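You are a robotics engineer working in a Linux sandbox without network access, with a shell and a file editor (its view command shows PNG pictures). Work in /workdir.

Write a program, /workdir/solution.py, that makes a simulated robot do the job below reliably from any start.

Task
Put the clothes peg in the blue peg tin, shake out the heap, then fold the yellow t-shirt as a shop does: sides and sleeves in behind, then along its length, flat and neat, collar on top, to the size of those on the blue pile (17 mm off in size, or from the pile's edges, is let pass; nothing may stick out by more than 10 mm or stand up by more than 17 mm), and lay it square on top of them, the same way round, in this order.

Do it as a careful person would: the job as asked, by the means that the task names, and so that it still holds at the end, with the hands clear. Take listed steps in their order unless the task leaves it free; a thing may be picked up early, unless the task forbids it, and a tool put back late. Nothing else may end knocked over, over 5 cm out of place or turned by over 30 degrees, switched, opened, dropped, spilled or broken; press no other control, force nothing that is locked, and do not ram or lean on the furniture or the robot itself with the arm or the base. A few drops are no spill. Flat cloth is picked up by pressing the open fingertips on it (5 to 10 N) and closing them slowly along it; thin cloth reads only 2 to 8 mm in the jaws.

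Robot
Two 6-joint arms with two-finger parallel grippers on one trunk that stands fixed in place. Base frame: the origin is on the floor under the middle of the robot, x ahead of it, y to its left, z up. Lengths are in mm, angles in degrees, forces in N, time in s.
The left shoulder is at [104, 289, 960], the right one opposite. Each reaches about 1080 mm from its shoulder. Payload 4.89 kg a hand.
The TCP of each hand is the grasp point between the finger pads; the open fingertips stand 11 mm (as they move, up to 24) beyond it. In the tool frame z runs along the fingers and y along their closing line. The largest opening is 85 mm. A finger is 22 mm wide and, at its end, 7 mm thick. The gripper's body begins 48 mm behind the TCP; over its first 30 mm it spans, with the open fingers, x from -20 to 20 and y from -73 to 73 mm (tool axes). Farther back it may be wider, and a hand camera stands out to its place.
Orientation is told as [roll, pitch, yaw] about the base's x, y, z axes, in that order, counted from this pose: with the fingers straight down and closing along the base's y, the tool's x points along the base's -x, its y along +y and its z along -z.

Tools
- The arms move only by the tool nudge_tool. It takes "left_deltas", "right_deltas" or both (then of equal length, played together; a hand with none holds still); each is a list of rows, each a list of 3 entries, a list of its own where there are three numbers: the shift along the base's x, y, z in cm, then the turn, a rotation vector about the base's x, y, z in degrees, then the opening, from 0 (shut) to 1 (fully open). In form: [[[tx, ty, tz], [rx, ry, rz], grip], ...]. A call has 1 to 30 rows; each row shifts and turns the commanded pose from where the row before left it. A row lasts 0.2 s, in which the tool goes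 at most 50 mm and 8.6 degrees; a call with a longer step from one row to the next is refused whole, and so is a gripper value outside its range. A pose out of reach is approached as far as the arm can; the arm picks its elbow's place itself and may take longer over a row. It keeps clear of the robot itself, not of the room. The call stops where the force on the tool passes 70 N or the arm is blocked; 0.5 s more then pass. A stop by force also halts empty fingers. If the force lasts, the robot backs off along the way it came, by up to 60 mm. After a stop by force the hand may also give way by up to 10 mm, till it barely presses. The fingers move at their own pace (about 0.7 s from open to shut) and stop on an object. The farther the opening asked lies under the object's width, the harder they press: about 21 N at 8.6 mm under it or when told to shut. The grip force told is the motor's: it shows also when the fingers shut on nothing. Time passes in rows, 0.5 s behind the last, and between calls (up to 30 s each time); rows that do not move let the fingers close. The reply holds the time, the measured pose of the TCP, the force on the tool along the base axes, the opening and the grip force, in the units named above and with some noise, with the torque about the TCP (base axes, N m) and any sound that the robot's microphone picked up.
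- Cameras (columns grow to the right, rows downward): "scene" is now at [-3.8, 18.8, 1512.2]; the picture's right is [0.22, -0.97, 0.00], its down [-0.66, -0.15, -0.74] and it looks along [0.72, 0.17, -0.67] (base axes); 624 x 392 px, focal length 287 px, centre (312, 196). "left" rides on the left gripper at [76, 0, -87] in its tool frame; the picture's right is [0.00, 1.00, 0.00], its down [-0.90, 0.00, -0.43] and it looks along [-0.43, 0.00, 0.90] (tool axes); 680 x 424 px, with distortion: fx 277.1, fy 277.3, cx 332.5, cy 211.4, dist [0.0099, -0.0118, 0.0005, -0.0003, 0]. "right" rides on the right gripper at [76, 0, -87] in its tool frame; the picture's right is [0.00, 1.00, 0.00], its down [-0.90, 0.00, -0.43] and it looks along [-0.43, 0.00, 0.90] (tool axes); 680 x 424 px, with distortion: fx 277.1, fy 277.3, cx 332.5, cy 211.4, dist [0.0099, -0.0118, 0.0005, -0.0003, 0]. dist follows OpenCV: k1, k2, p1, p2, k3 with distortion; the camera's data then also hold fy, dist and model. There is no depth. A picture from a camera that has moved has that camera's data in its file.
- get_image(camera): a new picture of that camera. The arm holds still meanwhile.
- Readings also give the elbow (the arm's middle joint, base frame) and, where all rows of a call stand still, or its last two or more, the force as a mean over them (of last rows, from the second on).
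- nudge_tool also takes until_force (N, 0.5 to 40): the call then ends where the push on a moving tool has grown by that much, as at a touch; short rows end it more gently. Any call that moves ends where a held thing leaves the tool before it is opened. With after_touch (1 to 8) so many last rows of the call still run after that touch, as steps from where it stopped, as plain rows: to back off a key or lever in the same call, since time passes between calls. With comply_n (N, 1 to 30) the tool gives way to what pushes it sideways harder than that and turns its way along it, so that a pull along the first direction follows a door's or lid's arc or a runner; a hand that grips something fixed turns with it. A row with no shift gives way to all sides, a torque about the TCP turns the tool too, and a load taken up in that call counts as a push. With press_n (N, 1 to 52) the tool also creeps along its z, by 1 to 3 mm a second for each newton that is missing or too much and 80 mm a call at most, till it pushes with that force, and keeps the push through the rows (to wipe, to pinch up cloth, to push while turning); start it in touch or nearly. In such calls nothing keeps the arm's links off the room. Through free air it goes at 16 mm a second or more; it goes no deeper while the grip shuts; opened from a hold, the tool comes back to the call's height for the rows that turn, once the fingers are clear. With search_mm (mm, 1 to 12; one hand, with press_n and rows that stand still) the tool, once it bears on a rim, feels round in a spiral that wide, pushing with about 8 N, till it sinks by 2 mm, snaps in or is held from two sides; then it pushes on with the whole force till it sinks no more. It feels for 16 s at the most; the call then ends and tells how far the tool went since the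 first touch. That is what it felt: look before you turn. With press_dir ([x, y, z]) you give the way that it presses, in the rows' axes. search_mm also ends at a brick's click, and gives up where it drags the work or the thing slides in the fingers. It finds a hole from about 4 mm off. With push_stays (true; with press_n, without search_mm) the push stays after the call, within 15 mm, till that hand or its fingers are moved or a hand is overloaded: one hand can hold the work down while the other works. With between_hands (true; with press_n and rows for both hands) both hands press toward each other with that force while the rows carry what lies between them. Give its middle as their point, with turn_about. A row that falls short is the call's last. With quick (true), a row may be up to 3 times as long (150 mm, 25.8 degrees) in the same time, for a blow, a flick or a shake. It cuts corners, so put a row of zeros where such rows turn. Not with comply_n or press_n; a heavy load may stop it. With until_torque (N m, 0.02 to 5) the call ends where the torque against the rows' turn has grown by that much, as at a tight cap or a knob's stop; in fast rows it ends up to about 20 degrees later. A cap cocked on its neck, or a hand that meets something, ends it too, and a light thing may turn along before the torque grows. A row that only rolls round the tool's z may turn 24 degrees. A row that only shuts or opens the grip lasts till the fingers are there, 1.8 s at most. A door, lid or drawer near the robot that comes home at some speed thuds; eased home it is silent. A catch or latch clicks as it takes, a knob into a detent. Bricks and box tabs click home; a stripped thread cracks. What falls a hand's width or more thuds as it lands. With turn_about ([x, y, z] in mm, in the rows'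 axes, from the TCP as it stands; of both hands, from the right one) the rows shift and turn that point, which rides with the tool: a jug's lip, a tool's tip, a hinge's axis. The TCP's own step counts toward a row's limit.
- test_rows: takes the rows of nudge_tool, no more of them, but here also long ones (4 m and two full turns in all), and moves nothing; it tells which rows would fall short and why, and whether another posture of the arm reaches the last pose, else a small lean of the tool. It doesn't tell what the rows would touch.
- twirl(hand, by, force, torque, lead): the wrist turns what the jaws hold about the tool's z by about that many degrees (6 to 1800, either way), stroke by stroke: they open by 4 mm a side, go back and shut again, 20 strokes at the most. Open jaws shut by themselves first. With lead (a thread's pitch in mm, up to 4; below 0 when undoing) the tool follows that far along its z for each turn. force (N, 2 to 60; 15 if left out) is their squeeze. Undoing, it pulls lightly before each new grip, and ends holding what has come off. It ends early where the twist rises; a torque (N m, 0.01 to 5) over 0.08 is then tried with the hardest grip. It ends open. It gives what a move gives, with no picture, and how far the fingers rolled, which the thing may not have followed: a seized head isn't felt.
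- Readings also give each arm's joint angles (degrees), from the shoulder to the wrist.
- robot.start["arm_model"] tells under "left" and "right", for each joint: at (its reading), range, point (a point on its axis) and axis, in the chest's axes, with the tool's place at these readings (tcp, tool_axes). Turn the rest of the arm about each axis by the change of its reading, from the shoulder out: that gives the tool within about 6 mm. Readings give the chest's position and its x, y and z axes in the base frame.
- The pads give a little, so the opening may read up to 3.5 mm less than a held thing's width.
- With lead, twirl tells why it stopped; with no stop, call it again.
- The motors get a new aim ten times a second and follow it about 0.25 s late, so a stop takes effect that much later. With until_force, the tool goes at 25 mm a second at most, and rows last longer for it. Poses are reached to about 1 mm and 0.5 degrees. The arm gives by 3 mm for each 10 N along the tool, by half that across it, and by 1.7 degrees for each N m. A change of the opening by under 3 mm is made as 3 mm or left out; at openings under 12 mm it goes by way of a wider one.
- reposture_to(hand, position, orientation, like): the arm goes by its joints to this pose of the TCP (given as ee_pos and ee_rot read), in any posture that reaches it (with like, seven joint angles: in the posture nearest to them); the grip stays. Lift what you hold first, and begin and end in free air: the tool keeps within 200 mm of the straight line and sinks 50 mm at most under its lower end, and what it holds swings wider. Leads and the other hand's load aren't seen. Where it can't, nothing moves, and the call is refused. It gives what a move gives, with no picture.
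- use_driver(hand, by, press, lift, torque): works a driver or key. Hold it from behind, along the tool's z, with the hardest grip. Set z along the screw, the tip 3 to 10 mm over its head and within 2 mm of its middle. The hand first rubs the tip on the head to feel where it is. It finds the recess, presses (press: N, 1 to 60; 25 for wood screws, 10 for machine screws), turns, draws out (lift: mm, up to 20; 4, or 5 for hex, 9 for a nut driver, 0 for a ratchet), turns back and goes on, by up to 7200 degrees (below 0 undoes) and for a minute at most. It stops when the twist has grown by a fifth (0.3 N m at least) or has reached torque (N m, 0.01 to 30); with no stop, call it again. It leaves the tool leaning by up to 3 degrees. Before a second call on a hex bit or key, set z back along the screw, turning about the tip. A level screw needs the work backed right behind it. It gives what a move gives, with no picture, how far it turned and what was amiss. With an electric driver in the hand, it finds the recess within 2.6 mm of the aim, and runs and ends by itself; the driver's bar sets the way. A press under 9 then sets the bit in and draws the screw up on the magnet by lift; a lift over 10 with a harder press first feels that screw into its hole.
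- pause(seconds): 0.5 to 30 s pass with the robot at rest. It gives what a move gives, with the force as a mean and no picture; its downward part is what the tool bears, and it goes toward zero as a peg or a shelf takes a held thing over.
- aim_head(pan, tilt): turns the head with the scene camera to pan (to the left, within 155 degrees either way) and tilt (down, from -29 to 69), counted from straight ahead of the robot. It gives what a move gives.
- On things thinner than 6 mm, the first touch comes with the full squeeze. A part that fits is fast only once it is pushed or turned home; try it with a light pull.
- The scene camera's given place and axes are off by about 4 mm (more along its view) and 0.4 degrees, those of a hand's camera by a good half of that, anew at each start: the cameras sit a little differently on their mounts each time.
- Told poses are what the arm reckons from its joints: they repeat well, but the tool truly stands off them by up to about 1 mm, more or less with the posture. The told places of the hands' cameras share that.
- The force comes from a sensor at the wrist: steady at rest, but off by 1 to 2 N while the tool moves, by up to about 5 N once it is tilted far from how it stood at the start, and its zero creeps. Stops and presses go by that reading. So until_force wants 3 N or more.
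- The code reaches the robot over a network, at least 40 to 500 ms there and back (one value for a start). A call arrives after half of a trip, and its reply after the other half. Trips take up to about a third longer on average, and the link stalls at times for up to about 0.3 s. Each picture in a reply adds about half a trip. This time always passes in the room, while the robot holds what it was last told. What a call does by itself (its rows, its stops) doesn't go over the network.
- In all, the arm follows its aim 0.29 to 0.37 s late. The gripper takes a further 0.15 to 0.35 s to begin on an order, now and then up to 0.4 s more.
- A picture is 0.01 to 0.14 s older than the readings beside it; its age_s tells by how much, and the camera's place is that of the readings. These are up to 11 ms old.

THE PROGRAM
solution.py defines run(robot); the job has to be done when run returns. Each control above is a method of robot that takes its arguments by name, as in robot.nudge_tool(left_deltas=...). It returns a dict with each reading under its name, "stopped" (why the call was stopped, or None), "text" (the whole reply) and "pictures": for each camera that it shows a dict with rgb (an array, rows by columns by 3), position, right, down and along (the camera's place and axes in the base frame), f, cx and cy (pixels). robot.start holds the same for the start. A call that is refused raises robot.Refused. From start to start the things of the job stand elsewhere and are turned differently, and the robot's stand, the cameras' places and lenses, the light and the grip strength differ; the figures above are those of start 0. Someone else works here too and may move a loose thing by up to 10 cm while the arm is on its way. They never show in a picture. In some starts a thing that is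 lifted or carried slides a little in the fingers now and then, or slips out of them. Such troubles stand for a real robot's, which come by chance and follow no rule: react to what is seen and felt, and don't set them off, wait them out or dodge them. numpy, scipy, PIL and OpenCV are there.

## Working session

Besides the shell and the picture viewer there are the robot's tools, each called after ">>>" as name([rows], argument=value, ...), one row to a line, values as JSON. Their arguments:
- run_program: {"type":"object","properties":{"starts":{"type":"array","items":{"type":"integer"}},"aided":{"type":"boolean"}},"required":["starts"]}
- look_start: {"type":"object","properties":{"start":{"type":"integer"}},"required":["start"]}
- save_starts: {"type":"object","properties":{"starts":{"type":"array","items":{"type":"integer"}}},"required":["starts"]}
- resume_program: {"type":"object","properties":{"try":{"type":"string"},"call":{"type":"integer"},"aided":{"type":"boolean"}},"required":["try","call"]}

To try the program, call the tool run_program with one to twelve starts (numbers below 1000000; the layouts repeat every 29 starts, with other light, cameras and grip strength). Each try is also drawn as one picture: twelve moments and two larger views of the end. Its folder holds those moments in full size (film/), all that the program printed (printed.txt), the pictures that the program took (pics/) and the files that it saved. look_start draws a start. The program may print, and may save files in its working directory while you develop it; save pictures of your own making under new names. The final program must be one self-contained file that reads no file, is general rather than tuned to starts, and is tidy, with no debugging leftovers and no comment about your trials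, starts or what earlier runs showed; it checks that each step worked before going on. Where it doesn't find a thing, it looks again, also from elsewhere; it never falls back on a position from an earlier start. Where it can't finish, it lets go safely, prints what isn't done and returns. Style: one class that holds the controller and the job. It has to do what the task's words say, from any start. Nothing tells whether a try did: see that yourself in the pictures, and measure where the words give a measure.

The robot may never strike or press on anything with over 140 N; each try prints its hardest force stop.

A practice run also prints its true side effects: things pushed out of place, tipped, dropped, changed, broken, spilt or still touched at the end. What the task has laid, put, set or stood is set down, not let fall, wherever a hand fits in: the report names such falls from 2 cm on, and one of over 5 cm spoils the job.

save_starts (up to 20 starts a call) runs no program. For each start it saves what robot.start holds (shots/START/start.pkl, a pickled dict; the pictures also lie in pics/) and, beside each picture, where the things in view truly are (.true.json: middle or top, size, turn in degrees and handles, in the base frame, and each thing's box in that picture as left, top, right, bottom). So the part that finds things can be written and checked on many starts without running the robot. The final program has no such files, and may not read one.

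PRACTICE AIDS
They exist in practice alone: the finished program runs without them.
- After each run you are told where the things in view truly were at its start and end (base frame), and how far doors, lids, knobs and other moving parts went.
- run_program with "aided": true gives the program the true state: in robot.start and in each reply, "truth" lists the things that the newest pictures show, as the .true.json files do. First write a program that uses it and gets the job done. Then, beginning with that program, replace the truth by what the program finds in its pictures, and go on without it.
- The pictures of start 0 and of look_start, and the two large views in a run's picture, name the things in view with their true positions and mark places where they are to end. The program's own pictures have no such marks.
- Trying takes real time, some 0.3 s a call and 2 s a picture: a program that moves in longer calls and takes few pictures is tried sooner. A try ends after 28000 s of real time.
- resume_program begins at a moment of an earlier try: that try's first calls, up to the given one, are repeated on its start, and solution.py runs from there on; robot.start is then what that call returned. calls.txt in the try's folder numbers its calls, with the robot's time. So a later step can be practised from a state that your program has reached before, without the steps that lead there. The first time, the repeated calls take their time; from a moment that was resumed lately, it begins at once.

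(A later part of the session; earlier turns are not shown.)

```bash
cd /workdir; sed -n 1,420p dev/src.py
```

```text
"""Put the peg in its tin, shake out the t-shirt, fold it as a shop does and lay it on the pile.

Lengths are in mm and angles in degrees. A hand's pose is six numbers: the place of its shut
fingertips, its yaw, and the horizontal vector by which it leans from the vertical. A place on the
shirt is (u, v): u sideways from its middle, v down from the corners of its neck.
"""
import cv2
import numpy as np
from scipy import ndimage
from scipy.spatial.transform import Rotation

HANDS = ('left', 'right')
SIDE = {'left': 1, 'right': -1}
OTHER = {'left': 'right', 'right': 'left'}
DOWN = np.diag([-1., 1., -1.])
UP = np.array([0., 0., 1.])
TIP = 24.                 # shut fingertips beyond the TCP
SPAN = 85.                # largest opening
REACH_MARGIN = 20.
ARM_GAP = 14.
WALL = -640.              # y of the wall at the table's right end
LEAN_STEPS = np.array([(0, 0, 0, 0, x, y) for x in (0, -1, 1) for y in (0, -1, 1)], float)

# The map of the table top that the pictures are laid on.
CELL = 2.
ORIGIN = np.array([500., -640.])
GRID = np.stack(np.meshgrid(ORIGIN[0] + CELL * np.arange(340), ORIGIN[1] + CELL * np.arange(670), indexing='ij'), -1)

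# Half the outline of the spread shirt, from the middle of the neck round to the hem.
NECK, SHOULDER, CUFF_TOP, CUFF_LOW, ARMPIT, HEM = np.array(
    [(52, 0), (137, 42), (251, 113), (196, 197), (157, 182), (154, 430)], float)
HALF_OUTLINE = np.array([(0, 15), (28, 11), NECK, (62, 9), SHOULDER, CUFF_TOP, CUFF_LOW, ARMPIT, HEM])
OUTLINE = np.vstack([HALF_OUTLINE, HALF_OUTLINE[:0:-1] * (-1, 1)])
PRINT = np.array([6., 137.])
WIDTH, LENGTH = 189., 229.      # of a folded shirt
PILE_HEIGHT = 42.
OVERHANG = 44.                  # of the collar beyond the table's edge, where it is gripped
FUSSY_TIME, GIVE_UP_TIME = 1200., 1800.     # s: till the first, a flaw is reason to start over


def unit(vector):
    vector = np.asarray(vector, float)
    return vector / max(np.linalg.norm(vector), 1e-9)


def heading(angle):
    return np.array([np.cos(np.radians(angle)), np.sin(np.radians(angle))])


def angle_of(vector):
    return float(np.degrees(np.arctan2(vector[1], vector[0])))


def wrap(angle):
    return (angle + 180) % 360 - 180


def tool_axes(poses):
    """The tool's axes, as columns, for each pose."""
    poses = np.atleast_2d(poses)
    zero = np.zeros(len(poses))
    lean = Rotation.from_rotvec(np.c_[-poses[:, 5], poses[:, 4], zero], degrees=True)
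    return (lean * Rotation.from_rotvec(np.c_[zero, zero, poses[:, 3]], degrees=True)).as_matrix() @ DOWN


def to_table(frame, uv):
    """Shirt places on the table; a frame is the neck's place and the way that the collar points."""
    return frame[:2] + np.asarray(uv, float) @ np.array([heading(frame[2] + 90), -heading(frame[2])])


def to_shirt(frame, xy):
    return (np.asarray(xy, float) - frame[:2]) @ np.array([heading(frame[2] + 90), -heading(frame[2])]).T


def sample(image, xy):
    """A map's values at places on the table."""
    index = (np.asarray(xy, float) - ORIGIN) / CELL
    values = ndimage.map_coordinates(image.astype(np.float32), index.reshape(-1, 2).T, order=1, mode='nearest')
    return values.reshape(index.shape[:-1])


def project(picture, points):
    """Pixel columns and rows of points in the base frame."""
    rays = np.asarray(points, float) - picture['position']
    depth = np.maximum(rays @ picture['along'], 1e-3)
    x, y = rays @ picture['right'] / depth, rays @ picture['down'] / depth
    if 'dist' in picture:
        k1, k2, p1, p2, k3 = picture['dist']
        r2 = np.minimum(x * x + y * y, 2.5)
        scale = 1 + r2 * (k1 + r2 * (k2 + r2 * k3))
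        x, y = (x * scale + 2 * p1 * x * y + p2 * (r2 + 2 * x * x),
                y * scale + p1 * (r2 + 2 * y * y) + 2 * p2 * x * y)
    return picture['cx'] + picture['f'] * x, picture['cy'] + picture.get('fy', picture['f']) * y


def lay_on_map(picture, image, height):
    """An image of this picture laid on the map at a height, and where the open fingers leave it free."""
    column, row = project(picture, np.dstack([GRID, np.full(GRID.shape[:2], height)]))
    seen = (column > 1) & (column < image.shape[1] - 2) & (row > 1) & (row < image.shape[0] - 2)
    x, y = np.abs(column - picture['cx']) / picture['f'], (row - picture['cy']) / picture['f']
    seen &= ~((y > 0.12) & (x > 0.30) & (x < 0.56 + 1.45 * np.maximum(y - 0.2, 0)) | (y > 0.56))
    return cv2.remap(image.astype(np.float32), column.astype(np.float32), row.astype(np.float32), cv2.INTER_LINEAR), seen


def shirt_masks(picture):
    """The pixels of the shirt, and those of the green print on its front."""
    red, green, blue = np.moveaxis(cv2.GaussianBlur(picture['rgb'], (0, 0), 0.7).astype(np.float32) + 1, -1, 0)
    yellow = (blue < 0.5 * red) & (green > 0.58 * red) & (green < 0.97 * red) & (red > 25) & (blue < 0.6 * green)
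    leafy = (green > 0.97 * red) & (blue < 0.68 * green) & (green > 18)
    mask = cv2.morphologyEx((yellow | leafy & (green > 1.2 * red)).astype(np.uint8), cv2.MORPH_OPEN, np.ones((2, 2), np.uint8))
    mask = cv2.morphologyEx(mask, cv2.MORPH_CLOSE, np.ones((3, 3), np.uint8))
    count, labels = cv2.connectedComponents(mask)
    area = np.bincount(labels[yellow], minlength=count)
    area[0] = 0
    mask = np.isin(labels, np.flatnonzero(area > max(40, 0.15 * area.max())))
    holes, count = ndimage.label(ndimage.binary_fill_holes(mask) & ~mask)
    for hole in range(1, count + 1):
        inside = holes == hole
        if inside.sum() < 30 or np.median(green[inside] / red[inside]) > 1.3 or leafy[inside].mean() > 0.5:
            mask |= inside
    return mask, mask & (green > 1.1 * red)


def largest(mask):
    labels, count = ndimage.label(mask)
    return labels == 1 + np.argmax(np.bincount(labels.ravel())[1:]) if count else mask


def area_of(mask):
    return mask.sum() * CELL ** 2


def signed_distance(mask):
    """Distance from a map's edge, below zero inside."""
    mask = mask.astype(np.uint8)
    outside = cv2.distanceTransform(1 - mask, cv2.DIST_L2, cv2.DIST_MASK_PRECISE)
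    inside = cv2.distanceTransform(mask, cv2.DIST_L2, cv2.DIST_MASK_PRECISE)
    return CELL * (outside - inside + mask - 0.5)


def rim(polygon, step=6.):
    """Points along a polygon, with their outward normals."""
    points, normals = [], []
    for start, end in zip(polygon, np.roll(polygon, -1, 0)):
        count = max(1, round(np.linalg.norm(end - start) / step))
        along = unit(end - start)
        points.append(start + (np.arange(count)[:, None] + 0.5) / count * (end - start))
        normals.append(np.tile([along[1], -along[0]], (count, 1)))
    return np.concatenate(points), np.concatenate(normals)


RIM, RIM_NORMALS = rim(OUTLINE)
COLLAR_WEIGHTS = (RIM[:, 1] < 100) * np.select([np.abs(RIM[:, 0]) < 75, np.abs(RIM[:, 0]) < 150], [2.5, 1.], 0.5)
SHOULDER_WEIGHTS = COLLAR_WEIGHTS * (np.abs(RIM[:, 0]) < 135)


def refine_frame(distance, frame, weights):
    """Move the outline onto the map's edge; gives the frame and the share of the outline that fits."""
    points, normals, weights = RIM[weights > 0], RIM_NORMALS[weights > 0], weights[weights > 0]
    for scale in (14, 10, 8, 6, 4, 4, 3):
        places = to_table(frame, points)
        outward = to_table(frame, normals) - frame[:2]
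        miss = sample(distance, places)
        arm = places - places.mean(0)
        slopes = np.c_[outward, arm[:, 0] * outward[:, 1] - arm[:, 1] * outward[:, 0]]
        trust = weights / (1 + (miss / scale) ** 2) ** 2
        step = np.linalg.solve(slopes.T @ (trust[:, None] * slopes) + np.diag([.3, .3, 3e3]), -slopes.T @ (trust * miss))
        lever = frame[:2] - places.mean(0)
        frame = frame + [step[0] - step[2] * lever[1], step[1] + step[2] * lever[0], np.degrees(step[2])]
    miss = sample(distance, to_table(frame, points))
    return frame, float(weights @ np.exp(-(miss / 4.5) ** 2) / weights.sum())


def find_frame(mask, weights):
    """Search the whole map for the weighted part of the outline; gives the best frame and its score."""
    points, normals, share = RIM[weights > 0], RIM_NORMALS[weights > 0], weights[weights > 0] / weights.sum()
    chest = np.array([(u, v) for u in range(-120, 121, 20) for v in (55, 75)], float)
    probes = np.concatenate([points - 6 * normals, points + 6 * normals, points + 14 * normals, chest])
    votes = np.concatenate([share, -share / 2, -share / 2, np.full(len(chest), 0.5 / len(chest))])
    coarse = cv2.resize(mask.astype(np.float32), None, fx=0.5, fy=0.5, interpolation=cv2.INTER_AREA)
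    cells = np.argwhere(coarse > 0)
    low, high = cells.min(0), cells.max(0) + 1
    coarse = np.pad(coarse[low[0]:high[0], low[1]:high[1]], 15)
    middle, guesses = points.mean(0), []
    for angle in range(-180, 180, 4):
        turned = np.array([0., 0., angle])
        offsets = np.round(to_table(turned, probes - middle) / (2 * CELL)).astype(int)
        radius = np.abs(offsets).max()
        kernel = np.zeros((2 * radius + 1, 2 * radius + 1), np.float32)
        np.add.at(kernel, tuple((offsets + radius).T), votes)
        response = cv2.filter2D(coarse, -1, kernel, borderType=cv2.BORDER_CONSTANT)
        best = np.unravel_index(response.argmax(), response.shape)
        place = ORIGIN + CELL / 2 + 2 * CELL * (low - 15 + best) - to_table(turned, middle)
        guesses.append((response[best], np.array([*place, angle])))
    distance, found = signed_distance(mask), []
    for _, guess in sorted(guesses, key=lambda entry: -entry[0])[:8]:
        frame, score = refine_frame(distance, guess, weights)
        found.append((frame, score * float(sample(mask, to_table(frame, chest)).mean())))
    return max(found, key=lambda entry: entry[1])


def find_hem(mask):
    """The corners of the edge that looks most like the hem, anticlockwise round the cloth, and its misfit."""
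    smooth = cv2.resize(cv2.GaussianBlur(mask.astype(np.float32), (0, 0), 0.8), None, fx=2, fy=2) > 0.5
    border = max(cv2.findContours(smooth.astype(np.uint8), cv2.RETR_EXTERNAL, cv2.CHAIN_APPROX_NONE)[0], key=len)
    border = ndimage.gaussian_filter1d(ORIGIN + CELL / 2 * (border[:, 0, ::-1] - 0.5), 2, axis=0, mode='wrap')
    run = np.cumsum(np.linalg.norm(border - np.roll(border, 1, 0), axis=1))
    border = np.c_[tuple(np.interp(np.arange(0, run[-1], 2.), run, column) for column in border.T)]
    before, after = border - np.roll(border, 12, 0), np.roll(border, -12, 0) - border
    bend = wrap(np.degrees(np.arctan2(after[:, 1], after[:, 0]) - np.arctan2(before[:, 1], before[:, 0])))
    corners = np.flatnonzero((bend > 40) & (bend == ndimage.maximum_filter1d(bend, 15, mode='wrap')))
    best = None, np.inf
    for first in corners:
        ahead = np.roll(border, -first, 0)
        for count in (corners - first) % len(border):
            chord = np.linalg.norm(ahead[count] - ahead[0])
            if not 200 < chord < 335 or 2 * count > 1.3 * chord or len(border) < count + 100:
                continue
            local = to_shirt(np.array([*ahead[0], angle_of(ahead[count] - ahead[0]) - 90]), ahead)
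            skews = np.abs(local[-40:, 0]).mean(), np.abs(local[count:count + 40, 0] - chord).mean()
            misfit = local[:count, 1].std() + min(skews) / 4 + max(skews) / 16 + abs(chord - 2 * HEM[0]) / 22
            if misfit < best[1]:
                best = ahead[[0, count]], float(misfit)
    return best


def edge_along(mask, start, way, reach):
    """How far from a place on the cloth its edge lies in a direction."""
    steps = np.arange(0., reach, 0.5)
    outside = sample(mask, start + steps[:, None] * way) < 0.5
    return float(steps[np.argmax(outside)]) if outside.any() else float(reach)


def side_edge(cloth, frame, side, stations):
    """Where the cloth ends on one side of its middle line, at places along it."""
    return np.array([side * edge_along(cloth, to_table(frame, (0, v)), side * heading(frame[2] + 90), 300) for v in stations])


def end_edge(cloth, frame, end, stations):
    """Where the cloth ends toward the collar (-1) or away from it (1), at places across it."""
    return np.array([150 + end * edge_along(cloth, to_table(frame, (u, 150)), -end * heading(frame[2]), 330) for u in stations])


def centred(frame, stations, middles):
    """The frame shifted and turned onto the line through these middles of the cloth."""
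    slope, offset = np.polyfit(stations, middles, 1)
    return np.array([*to_table(frame, (offset, 0)), frame[2] - np.degrees(np.arctan(slope))])


def left_by_drag(frame, goal, length, hold):
    """How far off its goal a packet stays when only this place on it is drawn there. Pushing crumples, and counts extra."""
    middle = to_table(frame, (0, length / 2))
    arm, pull = to_table(frame, hold) - middle, to_table(goal, hold) - to_table(frame, hold)
    swing = np.array([-arm[1], arm[0]]) / (0.4 * length)
    shift = np.linalg.solve(np.eye(2) + np.outer(swing, swing), pull)
    misses = to_table(goal, (0, length / 2)) - middle - shift, 0.4 * length * np.radians(wrap(goal[2] - frame[2])) - swing @ shift
    return np.linalg.norm(misses[0]) + abs(misses[1]) + 1.5 * max(-pull @ unit(arm), 0)


def within_corner(mask, corner):
    """The place for a pinch in a corner of the cloth."""
    return corner + 27 * unit(GRID[mask & (np.linalg.norm(GRID - corner, axis=-1) < 45)].mean(0) - corner)


def box_of(mask):
    """Middle, width, length and direction of the length of the least rectangle round a map."""
    middle, size, angle = cv2.minAreaRect(GRID[mask].astype(np.float32))
    if size[0] > size[1]:
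        return np.array(middle), size[1] + CELL / 2, size[0] + CELL / 2, angle
    return np.array(middle), size[0] + CELL / 2, size[1] + CELL / 2, angle + 90


class ShirtFolder:
    """The controller of both arms and the job that they do."""

    HANG = np.array([780., 80., 1390.])      # where one hand holds up the shirt
    PINCH_GRIP = 0.4

    def __init__(self, robot):
        self.robot = robot
        self.reading = robot.start
        chest = np.array(robot.start['chest position'], float)
        self.base = {hand: chest + robot.start['arm_model'][hand]['point'][0] for hand in HANDS}
        self.pose = {hand: self.measured(hand, 0.) for hand in HANDS}
        self.grip = {hand: min(1., round(self.opening(hand) / SPAN, 1)) for hand in HANDS}
        self.holding = set()
        self.table = 740.
        self.edge = -np.inf       # x of the table's near edge, once it is seen
        self.pile = None
        self.tried = []           # the holds that have spread the shirt so far
        self.flaws = []

    # ------------------------------------------------------------------ the arms

    def opening(self, hand):
        return self.reading[hand + '_opening']

    def force(self, hand):
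        return np.array(self.reading[hand + '_wrist_force'], float)

    def measured(self, hand, near_yaw):
        """The hand's pose as the newest reading tells it."""
        axes = Rotation.from_euler('xyz', self.reading[hand + '_ee_rot'], degrees=True).as_matrix() @ DOWN
        lean = -unit(axes[:2, 2]) * np.degrees(np.arccos(np.clip(-axes[2, 2], -1, 1)))
        upright = Rotation.from_rotvec([lean[1], -lean[0], 0], degrees=True).as_matrix() @ axes
        yaw = near_yaw + wrap(angle_of(upright[:2, 1]) - 90 - near_yaw)
        return np.array([*(self.reading[hand + '_ee_pos'] + TIP * axes[:, 2]), yaw, *lean])

    def balls(self, hand, poses, grip):
        """Centres and radii of balls that cover fingers (the first four), hand, wrist, elbow and forearm, and the room left to move."""
        poses = np.atleast_2d(poses)
        axes = tool_axes(poses)
        outer = poses[:, :3] - (TIP + 242) * axes[:, :, 2] - self.base[hand]
        radius = np.maximum(np.hypot(outer[:, 0], outer[:, 1]), 135)
        swivel = np.arctan2(outer[:, 1], outer[:, 0]) + SIDE[hand] * np.arcsin(134 / radius)
        across = np.c_[-np.sin(swivel), np.cos(swivel), 0 * swivel]
        link = np.cross(axes[:, :, 2], across)
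        link /= np.linalg.norm(link, axis=1, keepdims=True)
        inner = outer - 100 * link
        end = inner + SIDE[hand] * 134 * across
        length = np.linalg.norm(end, axis=1, keepdims=True)
        bend = np.arccos(np.clip((392 ** 2 + length ** 2 - 425 ** 2) / (2 * 392 * length), -1, 1))
        forearm = (np.cross(end, across) * np.sin(bend) - end * np.cos(bend)) / length
        elbow = inner + 392 * forearm
        wrist = (np.degrees(np.arctan2((np.cross(forearm, link) * across).sum(1), (forearm * link).sum(1))) + 40) % 360 - 40
        arm = np.stack([(outer + inner) / 2, inner, (inner + end) / 2, elbow] + [end + back * forearm for back in (0, 80, 160, 240)], 1)
        half = grip * SPAN / 2
        fingers = [(0, side * (half + out), -back, 13) for out, back in ((2, 12), (12, 45)) for side in (1, -1)]
        knuckles = [(0, side * (28 + 0.55 * half), -87, 22) for side in (1, -1)]
        housing = [(76, 0, -111, 28), (0, 0, -120, 42), (0, 0, -165, 42), (0, 0, -215, 46), (0, 0, -266, 46), (0, 0, -295, 46)]
        tool = np.array(fingers + knuckles + housing, float)
        centres = np.concatenate([poses[:, None, :3] + np.einsum('mij,nj->mni', axes, tool[:, :3]), arm + self.base[hand]], 1)
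        radii = np.append(tool[:, 3], (52, 65, 58, 100, 58, 54, 54, 54))
        return centres, radii, np.min([817 - length[:, 0], 4 * wrist, (centres[..., 1] - radii).min(1) - WALL + 4], 0)

    def clearance(self, poses, grips):
        """The gap between the arms for pairs of poses."""
        (left, left_radii, _), (right, right_radii, _) = (self.balls(hand, poses[hand], grips[hand]) for hand in HANDS)
        gaps = np.linalg.norm(left[:, :, None] - right[:, None], axis=-1) - left_radii[:, None] - right_radii
        return gaps.min((1, 2))

    def floor(self, places, margin):
        """The height of what lies under these places, or within a margin of them: the pile, the table or nothing."""
        height = self.table * (places[..., 0] + margin > self.edge)
        if self.pile is None:
            return height
        return height + PILE_HEIGHT * ((np.abs(to_shirt(self.pile, places)) - (WIDTH / 2, LENGTH / 2)).max(-1) < margin)

    def on_floor(self, place, above):
        return np.array([*place, max(self.floor(place, 15.), self.table) + above])

    def homeward(self, hand, place):
        return unit(self.base[hand][:2] - place[:2])

    def eased(self, wishes, bends, grips):
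        """Poses near the wished ones, leaned until they are in reach, off the table and apart; None if there are none."""
        poses = {hand: np.append(wishes[hand][:4], wishes[hand][4:] + bends[hand]) for hand in wishes}
        for size in (8., 2.):
            for _ in range(20):
                trials, costs, faults, balls = {}, {}, {}, {}
                for hand in HANDS:
                    trials[hand] = poses[hand] + size * LEAN_STEPS if hand in poses else self.pose[hand][None]
                    balls[hand], radii, spare = self.balls(hand, trials[hand], grips[hand])
                    lowest = (balls[hand][..., 2] - radii - self.floor(balls[hand][..., :2], radii))[:, 4:].min(1)
                    faults[hand] = (hand in poses) * (np.maximum(REACH_MARGIN - spare, 0) + np.maximum(14 - lowest, 0))
                    costs[hand] = ((trials[hand] - wishes.get(hand, trials[hand]))[:, 4:] ** 2).sum(1) / 150
                gaps = np.linalg.norm(balls['left'][:, None, :, None] - balls['right'][None, :, None], axis=-1) - radii - radii[:, None]
                fault = faults['left'][:, None] + faults['right'] + np.maximum(ARM_GAP - gaps.min((2, 3)), 0)
                best = np.unravel_index(np.argmin(costs['left'][:, None] + costs['right'] + 5 * fault), fault.shape)
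                poses = {hand: trials[hand][index] for hand, index in zip(HANDS, best) if hand in poses}
                if not any(best):
                    break
        return poses if fault[best] < 6 else None

    def plan(self, ways, step):
        """Poses and grips, row by row, through waypoints that give any of at, by, yaw, lean and grip.

        A lean is a vector, or a number of degrees toward the arm's base.
        """
        wishes = {hand: self.pose[hand] for hand in ways}
        poses = {hand: [self.pose[hand]] for hand in ways}
        grips = {hand: [self.grip[hand]] for hand in ways}
        for stage in zip(*ways.values()):
            goals, count, grip = {}, 1, dict(self.grip)
            for hand, way in zip(ways, stage):
                goal = goals[hand] = wishes[hand].copy()
                goal[:3] = np.add(way.get('at', goal[:3]), way.get('by', 0.))
                goal[3] = way.get('yaw', goal[3])
                lean = way.get('lean', goal[4:])
                goal[4:] = lean * self.homeward(hand, goal) if np.isscalar(lean) else lean
                grip[hand] = way.get('grip', grips[hand][-1])
                change = goal - wishes[hand]
                count = max(count, int(np.ceil(max(np.linalg.norm(change[:3]) / step, np.linalg.norm(change[3:]) / 7.6))))
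            starts = wishes
            for share in np.linspace(0, 1, count + 1)[1:]:
                bends = {hand: (poses[hand][-1] - wishes[hand])[4:] for hand in ways}
                wishes = {hand: starts[hand] + share * (goals[hand] - starts[hand]) for hand in ways}
                row = wishes
                if any(self.balls(hand, row[hand], 0.)[2] < REACH_MARGIN for hand in ways) or self.clearance({**self.pose, **row}, grip) < ARM_GAP:
                    row = self.eased(wishes, bends, grip)
                if row is None:
                    raise RuntimeError('a place is out of reach')
                parts = max(int(max(np.linalg.norm(shift) / 49.5, np.linalg.norm(turn) / 8.4)) + 1
                            for shift, turn in (self.steps([poses[hand][-1], row[hand]]) for hand in ways))
                for hand in ways:
                    poses[hand] += list(np.linspace(poses[hand][-1], row[hand], parts + 1)[1:])
                    grips[hand] += [grip[hand]] * parts
        return {hand: np.array(poses[hand]) for hand in ways}, grips

    @staticmethod
    def steps(poses):
        """The shifts of the TCP and the turns between successive poses."""
        poses = np.array(poses)
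        axes = tool_axes(poses)
        turns = Rotation.from_matrix(axes[1:] @ axes[:-1].transpose(0, 2, 1)).as_rotvec(degrees=True)
        return np.diff(poses[:, :3] - TIP * axes[:, :, 2], axis=0), turns

    def send(self, poses, grips, **options):
        """Play planned rows. Gives False where a touch that was asked for ended them."""
        total = len(next(iter(poses.values()))) - 1
```

```bash
cd /workdir; sed -n 420,780p dev/src.py
```

```text
        total = len(next(iter(poses.values()))) - 1
        for first in range(0, total, 30):
            last = min(first + 30, total)
            rows = {}
            for hand in poses:
                shifts, turns = self.steps(poses[hand][first:last + 1])
                rows[hand + '_deltas'] = [[(shift / 10).tolist(), turn.tolist(), float(grip)]
                                          for shift, turn, grip in zip(shifts, turns, grips[hand][first + 1:])]
            self.reading = self.robot.nudge_tool(**rows, **options)
            cut = bool(self.reading['stopped']) or 'out of reach' in self.reading['text']
            for hand in poses:
                self.pose[hand] = poses[hand][last].copy()
                found = self.measured(hand, self.pose[hand][3])
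                if cut or np.linalg.norm(found[:3] - self.pose[hand][:3]) > 12:
                    self.pose[hand] = found
                elif 'press_n' in options:
                    self.pose[hand][:3] = found[:3] - 0.3 * options['press_n'] * UP
                if not cut:
                    self.grip[hand] = grips[hand][last]
                if self.grip[hand] > 0:
                    self.holding.discard(hand)
            if any(self.opening(hand) < 0.8 for hand in self.holding):
                raise RuntimeError('something slipped out of the fingers')
            if cut and ('until_force' in options or 'quick' in options):
                return False
            if cut:
                raise RuntimeError('a move was cut short: %s' % (self.reading['stopped'] or 'out of reach'))
        return True

    def move(self, ways, step=48., **options):
        return self.send(*self.plan(ways, step), **options)

    def flick(self, hands, shifts):
        """Quick rows of shifts: across the line between the hands, outward along it, and up."""
        path = np.cumsum([(0, 0, 0)] + shifts, 0)
        angle = self.held_line()[1]
        poses = {hand: self.pose[hand] + np.c_[path[:, :2] @ [heading(angle - 90), SIDE[hand] * heading(angle)], path[:, 2], 0 * path]
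                 for hand in hands}
        self.send(poses, {hand: [self.grip[hand]] * len(path) for hand in hands}, quick=True)

    def travel(self, goals, before=(), after=()):
        """Take empty hands to their goals, one after the other where they would meet on the way."""
        options = [{hand: [goal] for hand, goal in goals.items()}]
        if len(goals) == 2:
            options += [{first: [goals[first], {}], OTHER[first]: [{}, goals[OTHER[first]]]} for first in HANDS]
        for option in options:
            try:
                rows = self.plan({hand: [*before, *ways, *after] for hand, ways in option.items()}, 48.)
            except RuntimeError:
                continue
            return self.send(*rows)
        raise RuntimeError('the hands find no way to their places')

    # ------------------------------------------------------------------ looking

    def picture(self, camera):
        return self.robot.get_image(camera=camera)['pictures'][camera]

    def hover(self, places):
        """Raise the hands, open, over places (x, y, height above the table)."""
        goals = {hand: dict(at=(x, y, self.table + height), yaw=0., lean=(-6., 0.), grip=1.)
                 for hand, (x, y, height) in places.items()}
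        low = min(self.pose[hand][2] for hand in places) < self.table + 90
        self.travel(goals, before=[dict(by=25 * UP), dict(by=48 * UP)] if low else [])

    def pictures_from(self, places):
        self.hover(places)
        return [self.picture(hand) for hand in places]

    def look(self, height, **places):
        """Maps of the shirt and of its print at a height above the table, from the hands' cameras."""
        for places in (places, dict(left=(830, 380, 340), right=(760, -250, 370))):
            cloth, motif, views = 0., 0., 0
            for picture in self.pictures_from(places):
                maps, seen = lay_on_map(picture, np.dstack(shirt_masks(picture)), self.table + height)
                cloth, motif, views = cloth + seen * maps[..., 0], motif + seen * maps[..., 1], views + seen
            cloth = largest(cloth > 0.55 * np.maximum(views, 1))
            if area_of(cloth) > 8000:
                return cloth, cloth & (motif > 0.5 * views)
        raise RuntimeError('the shirt is not in view')

    def find_edge(self):
        """See where the table's near edge runs."""
        for place in ((660, -60, 370), (620, -150, 330)):
            picture = self.pictures_from({'right': place})[0]
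            colours, seen = lay_on_map(picture, picture['rgb'], self.table)
            band = np.abs(GRID[0, :, 1] - place[1]) < 300
            profile, seen = np.median(colours[:90, band], 1), seen[:90, band].all(1)
            change = np.abs(profile[2:] - profile[:-2]).sum(1) * seen[:-2]
            change[change < change.max() / 2] = 0
            rows = np.flatnonzero((change > 0) & (np.abs(np.arange(len(change)) - change.argmax()) < 3))
            if change.max() > 30:
                self.edge = float(np.average(GRID[rows + 1, 0, 0], weights=change[rows]))
                return
        raise RuntimeError('the edge of the table is not in view')

    def tints(self, picture, height):
        """Maps of what is much bluer than the table, and of what is browner."""
        colours, seen = lay_on_map(picture, cv2.GaussianBlur(picture['rgb'], (0, 0), 0.6), height)
        on_table = seen & (np.abs(GRID[..., 1]) < 600) & (GRID[..., 0] > 620)
        red, green, blue = np.moveaxis((colours + 2) / (np.median(colours[on_table], 0) + 2), -1, 0)
        return seen & (blue > 1.45 * red), seen & (red > 1.17 * green) & (red > 1.3 * blue)

    @staticmethod
    def boxes(mask, widths, lengths):
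        """The parts of a map whose rectangles have a width and a length in these ranges."""
        labels, _ = ndimage.label(mask)
        parts = (labels == label for label in np.flatnonzero(np.bincount(labels.ravel()) > 60) if label)
        found = ((part, box_of(part)) for part in parts)
        return [(part, box) for part, box in found if widths[0] < box[1] < widths[1] and lengths[0] < box[2] < lengths[1]]

    # ------------------------------------------------------------------ the peg

    def see_peg_and_tin(self, picture):
        """The rectangles of the peg and of the tin, each None where the picture does not show it."""
        tins = self.boxes(self.tints(picture, self.table + 26)[0], (75, 120), (105, 150))
        tin = max(tins, key=lambda entry: entry[0].sum())[1] if tins else None
        brown = ndimage.binary_closing(self.tints(picture, self.table + 8)[1] & (GRID[..., 1] < 640), iterations=2)
        pegs = [box for _, box in self.boxes(brown, (9, 30), (56, 90))]
        peg = min(pegs, key=lambda box: abs(box[1] - 17) + abs(box[2] - 73)) if pegs else None
        return peg, tin

    def find_peg_and_tin(self):
        for place in ((860, 470, 260), (800, 400, 370), (700, 480, 300), (800, 250, 300)):
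            peg, tin = self.see_peg_and_tin(self.pictures_from({'left': place})[0])
            if peg is not None and tin is not None:
                return peg, tin
        raise RuntimeError('the peg or its tin is not in view')

    def stow_peg(self):
        """Set the peg down in the tin, until a look shows it there."""
        for _ in range(6):
            peg, tin = self.find_peg_and_tin()
            offset = np.abs(to_shirt(np.array([*tin[0], tin[3]]), peg[0]))
            if offset[0] < tin[1] / 2 - 8 and offset[1] < tin[2] / 2 - 8:
                return
            try:
                if self.take_peg(peg):
                    self.set_peg_down(tin)
            except RuntimeError:
                self.let_go()
        raise RuntimeError('the peg did not get into the tin')

    def take_peg(self, peg):
        for _ in range(3):
            yaw = wrap(2 * peg[3]) / 2
            self.move({'left': [dict(at=(*peg[0], self.table + 70), yaw=yaw, lean=0, grip=1.)]})
            before, peg = peg, self.see_peg_and_tin(self.picture('left'))[0]
            if peg is None:
                return False
            if np.linalg.norm(peg[0] - before[0]) < 12:
                break
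        yaw += wrap(2 * (peg[3] - yaw)) / 2
        self.move({'left': [dict(at=(*peg[0], self.table + 45), yaw=yaw, grip=0.5), dict(by=-28 * UP)]})
        if self.move({'left': [dict(by=-30 * UP)]}, step=4., until_force=4.) or self.pose['left'][2] > self.table + 5:
            return False
        self.move({'left': [dict(by=4.5 * UP), dict(grip=0.)]})
        if not 8 < self.opening('left') < 24:
            self.move({'left': [dict(grip=0.5)]})
            return False
        self.holding.add('left')
        return True

    def set_peg_down(self, tin):
        yaw = self.pose['left'][3]
        self.move({'left': [dict(by=70 * UP), dict(at=(*tin[0], self.table + 110), yaw=yaw + wrap(2 * (tin[3] - yaw)) / 2)]})
        self.move({'left': [dict(at=(*tin[0], self.table + 45))]})
        self.move({'left': [dict(by=-48 * UP)]}, step=4., until_force=4.)
        self.move({'left': [dict(by=2 * UP), dict(grip=0.38)]})

    # ------------------------------------------------------------------ the pile

    def over_pile(self):
        return self.pile[0] - 75, self.pile[1], 310

    def find_pile(self):
        """See the frame of the pile, at its middle."""
        for place in ([] if self.pile is None else [self.over_pile()]) + [(740, -290, 350), (700, -200, 370), (700, -420, 370)]:
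            blue = self.tints(self.pictures_from({'right': place})[0], self.table + 36)[0]
            found = self.boxes(ndimage.binary_opening(blue, iterations=2), (160, 230), (200, 280))
            if found:
                part, (middle, _, _, angle) = found[0]
                ends = [edge_along(part, middle, side * heading(angle), 160) for side in (1, -1)]
                angle = wrap(angle + 180 * (ends[1] < ends[0]))
                self.pile = np.array([*(middle + 5 * heading(angle)), angle])
                return
        raise RuntimeError('the blue pile is not in view')

    # ------------------------------------------------------------------ pinching and carrying cloth

    def pinch_poses(self, hand, place, across, spin, strictness, lean):
        """Poses that put both fingertips on a place, with their costs; they should close along `across`."""
        swivel, tilt = (grid.ravel() for grid in np.meshgrid(np.arange(-180., 180., 15.), np.arange(-48., 49., 4.)))
        azimuth = angle_of(-self.homeward(hand, place))
        yaw = azimuth + wrap(across - 90 + swivel - azimuth)
        ahead = heading(yaw).T
        edge = -9 * np.clip(tilt / 6, -1, 1)
        poses = np.c_[place[:2] + (edge * np.cos(np.radians(tilt)))[:, None] * ahead,
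                      place[2] + 9 * np.abs(np.sin(np.radians(tilt))), yaw, tilt[:, None] * ahead]
        centres, radii, spare = self.balls(hand, poses, self.PINCH_GRIP)
        good = ((centres[:, 4:, 2] - radii[4:]).min(1) > place[2] + 18) & (spare > REACH_MARGIN + 3)
        good &= (np.abs(yaw - azimuth) < 150) & (np.abs(yaw + spin - azimuth) < 135)
        costs = (strictness * np.abs(wrap(2 * swivel)) / 2 + 0.6 * np.linalg.norm(poses[:, 4:] - lean, axis=1)
                 + 0.04 * np.abs(yaw - self.pose[hand][3]) + 0.04 * np.abs(yaw + spin - azimuth))
        order = [index for index in np.argsort(costs) if good[index]][:45]
        return poses[order], costs[order]

    def choose_pinch(self, places, across, spin=0., strictness=1., grip=PINCH_GRIP, lean=(0., 0.)):
        """The best poses for one hand or both at these places, or None."""
        found = {hand: self.pinch_poses(hand, np.asarray(places[hand], float), across, spin, strictness, lean) for hand in places}
        if any(len(found[hand][1]) == 0 or places[hand][0] < self.edge + 16 for hand in places):
            return None
        if len(found) == 1:
            return {hand: poses[0] for hand, (poses, _) in found.items()}
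        left, right = (index.ravel() for index in np.indices([len(found[hand][1]) for hand in HANDS]))
        pairs = {'left': found['left'][0][left], 'right': found['right'][0][right]}
        gaps = self.clearance(pairs, dict.fromkeys(HANDS, grip))
        costs = found['left'][1][left] + found['right'][1][right] + np.maximum(30 - gaps, 0) + 1e4 * (gaps < 16)
        best = np.argmin(costs)
        return {hand: pairs[hand][best] for hand in HANDS} if costs[best] < 1e4 else None

    def pinch(self, poses, grip=PINCH_GRIP, wanted=0.8):
        """Press the open fingertips on the cloth and close them along it; once more where they hold less than wanted."""
        if poses is None:
            raise RuntimeError('the cloth is out of reach')
        self.travel({hand: dict(at=pose[:3] + 55 * UP, yaw=pose[3], lean=pose[4:], grip=grip) for hand, pose in poses.items()},
                    after=[dict(by=-40 * UP), dict(by=-10 * UP), dict(by=(2.6 - 16 * grip) * UP)])
        self.move({hand: [{}, {}, dict(grip=0.)] for hand in poses}, press_n=7., press_dir=[0., 0., -1.])
        shallow = [hand for hand in poses if self.opening(hand) < wanted]
        if shallow:
            self.move({hand: [dict(by=5 * UP), dict(grip=grip), {}, {}, dict(at=poses[hand][:3] + UP)] for hand in shallow})
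            self.move({hand: [{}, {}, dict(grip=0.)] for hand in shallow}, press_n=9., press_dir=[0., 0., -1.])
        if any(self.opening(hand) < 0.8 for hand in poses):
            raise RuntimeError('the fingers caught no cloth')
        self.holding |= set(poses)

    def held_line(self):
        """The middle between the hands, the direction from the right to the left one and their distance."""
        left, right = (self.pose[hand][:3] for hand in HANDS)
        return (left + right) / 2, 90 + wrap(angle_of(left - right) - 90), float(np.linalg.norm(left - right))

    def carry_ways(self, stations, splay):
        """Waypoints that take what both hands hold through stations of middle, direction, distance and lean."""
        middle, start, distance = self.held_line()
        state = np.array([*middle, start, distance])
        ways = {hand: [] for hand in HANDS}
        for middle, angle, distance, lean in stations:
            goal = np.array([*middle, angle, distance])
            for state in np.linspace(state, goal, 2 + int(abs(goal[3] - state[3]) / 16.1))[1:]:
                for hand in HANDS:
                    place = state[:3] + np.append(SIDE[hand] * state[4] / 2 * heading(state[3]), 0)
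                    leaning = lean * self.homeward(hand, place) if np.isscalar(lean) else lean
                    ways[hand].append(dict(at=place, yaw=self.pose[hand][3] + state[3] - start, lean=leaning + splay * SIDE[hand] * heading(state[3])))
        return ways

    def carry(self, stations, step=48., then=(), splay=0.):
        self.move({hand: [*way, *then] for hand, way in self.carry_ways(stations, splay).items()}, step)

    def lay_down(self, end, way, angle, distance, length, drag):
        """Lay the hanging cloth on the table, drawing it along `way` until the hands are at `end`."""
        run = length + drag
        profile = ((run, length + 25), (run, length + 5), (run - 35, length - 20), (0.45 * run, 0.5 * length), (25, 42), (0, 20))
        self.carry([((*(end - back * heading(way)), self.table + up), angle, distance, 10.) for back, up in profile], 36., [dict(grip=0.45)])

    def grasp_for(self, places, across, angle, strictness):
        """Pinches at two places from which the hands can turn on until their line is at an angle; None if there are none."""
        start = 90 + wrap(angle_of(places['left'] - places['right']) - 90)
        return self.choose_pinch({hand: self.on_floor(places[hand], 1) for hand in HANDS}, across, angle - start, strictness)

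    def hang(self, length):
        """Lift the shirt by both hands' pinches until it hangs, and shake it; gives the hands' distance."""
        middle, start, distance = self.held_line()
        self.carry([(middle + 60 * UP, start, distance - 10, 15.),
                    ((790, 140, self.table + length + 45), np.clip(start, 55, 110), distance - 22, length / 10)])
        distance = self.pull_taut(4) - 6
        self.flick(HANDS, [(0, -3, 0), (0, -30, 90), (0, 0, 0), (0, 30, -120), (0, 0, 30), (0, 0, 0), (0, 0, 0)])
        return distance

    def print_faces_head(self):
        """Whether the head sees the print on the shirt that hangs from both hands."""
        picture = self.picture('scene')
        middle, angle, _ = self.held_line()
        corners = [middle + (*(out * heading(angle)), -down) for out in (-90, 90) for down in (20, 330)]
        columns, rows = (np.round(index).astype(int) for index in project(picture, corners))
        return shirt_masks(picture)[1][rows.min():rows.max(), columns.min():columns.max()].sum() > 15

    def lay_out(self, places, across, length, strictness, swap):
        """Shake the shirt by two places at one end, and lay it along the table's edge, face up.

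        The left hand takes the left or farther place. Swapping the hands turns the shirt end for end.
        """
        places = sorted(places, key=lambda place: -place @ (0.6, 1))
        poses = swap and self.grasp_for(dict(zip(HANDS, places[::-1])), across, 0., strictness)
        self.pinch(poses or self.grasp_for(dict(zip(HANDS, places)), across, 0., strictness))
        distance = self.hang(length)
        side = -1 if self.print_faces_head() else 1
        self.lay_down(np.array([795., 180 + side * (length - 195)]), 90. * side, 0., distance, length, 20.)

    def pull_taut(self, steps):
        """Part the hands until the cloth between them pulls; gives their distance."""
        way = np.append(heading(self.held_line()[1]), 0)
        slack = (self.force('right') - self.force('left')) @ way / 2
        for _ in range(steps):
            self.move({hand: [dict(by=6 * SIDE[hand] * way)] for hand in HANDS})
            if (self.force('right') - self.force('left')) @ way / 2 - slack > 1.2:
                break
        return self.held_line()[2]

    def let_go(self):
        """Lower whatever the hands still hold onto the middle of the table, and open them."""
        self.holding.clear()
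        for attempt in range(3):
            holders = [hand for hand in HANDS if self.grip[hand] == 0 and self.opening(hand) >= 0.8
                       and (self.pose[hand][2] > self.table + 50 or self.pose[hand][0] < self.edge)]
            try:
                if len(holders) == 2 and attempt == 0:
                    self.lay_down(np.array([660., 160.]), 180., 90., min(self.held_line()[2], 440.) - 10, 280., 0.)
                elif holders:
                    self.lay_down_alone(max(holders, key=lambda hand: self.pose[hand][2]))
                break
            except RuntimeError:
                continue
        self.move({hand: [dict(grip=max(self.grip[hand], 0.5))] for hand in HANDS})

    def lay_down_alone(self, hand):
        other = OTHER[hand]
        self.move({other: [dict(grip=max(self.grip[other], 0.5))]})
        self.hover({other: (620, 130 + 330 * SIDE[other], 330)})
        self.move({hand: [dict(by=max(self.table + 300 - self.pose[hand][2], 0) * UP),
                          dict(at=(880, 130, max(self.pose[hand][2], self.table + 400)), yaw=0., lean=40),
                          dict(at=(700, 130, self.table + 30), lean=15)]})

    # ------------------------------------------------------------------ shaking out

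    def loose_end(self, cloth):
        """The place on the end that sticks out farthest from the heap, and the way that it points."""
        depth = -signed_distance(cloth)
        core = depth > min(45., 0.7 * depth.max())
        beyond = signed_distance(core) * cloth * (GRID[..., 0] > self.edge + 28)
        end = GRID[np.unravel_index(np.argmax(beyond), beyond.shape)]
        place = within_corner(cloth, end)
        return place, angle_of(end - place)

    def sideways(self, hand, lean=80.):
        """The hand pointing ahead and inward, nearly level, with its fingers side by side."""
        yaw = -45. * SIDE[hand]
        return dict(yaw=yaw, lean=-lean * heading(yaw))

    def waiting(self, hand):
        return dict(at=self.HANG + (-203, 213 * SIDE[hand], -414), grip=1., **self.sideways(hand))

    def lowest_point(self, hand):
        """The lowest end of the hanging shirt, from its outlines in the head's and this hand's pictures."""
        ranges = [np.arange(low, high, 6.) for low, high in zip(self.HANG[:2] - 150, self.HANG[:2] + (190, 150))]
        voxels = np.stack(np.meshgrid(*ranges, np.arange(self.table + 60, self.HANG[2] - 120, 6.)), -1).reshape(-1, 3)
        for picture in (self.picture('scene'), self.picture(hand)):
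            mask = shirt_masks(picture)[0]
            column, row = (np.round(index).astype(int) for index in project(picture, voxels))
            inside = (column >= 0) & (column < mask.shape[1]) & (row >= 0) & (row < mask.shape[0])
            voxels = voxels[inside][mask[row[inside], column[inside]]]
        if len(voxels) < 30:
```

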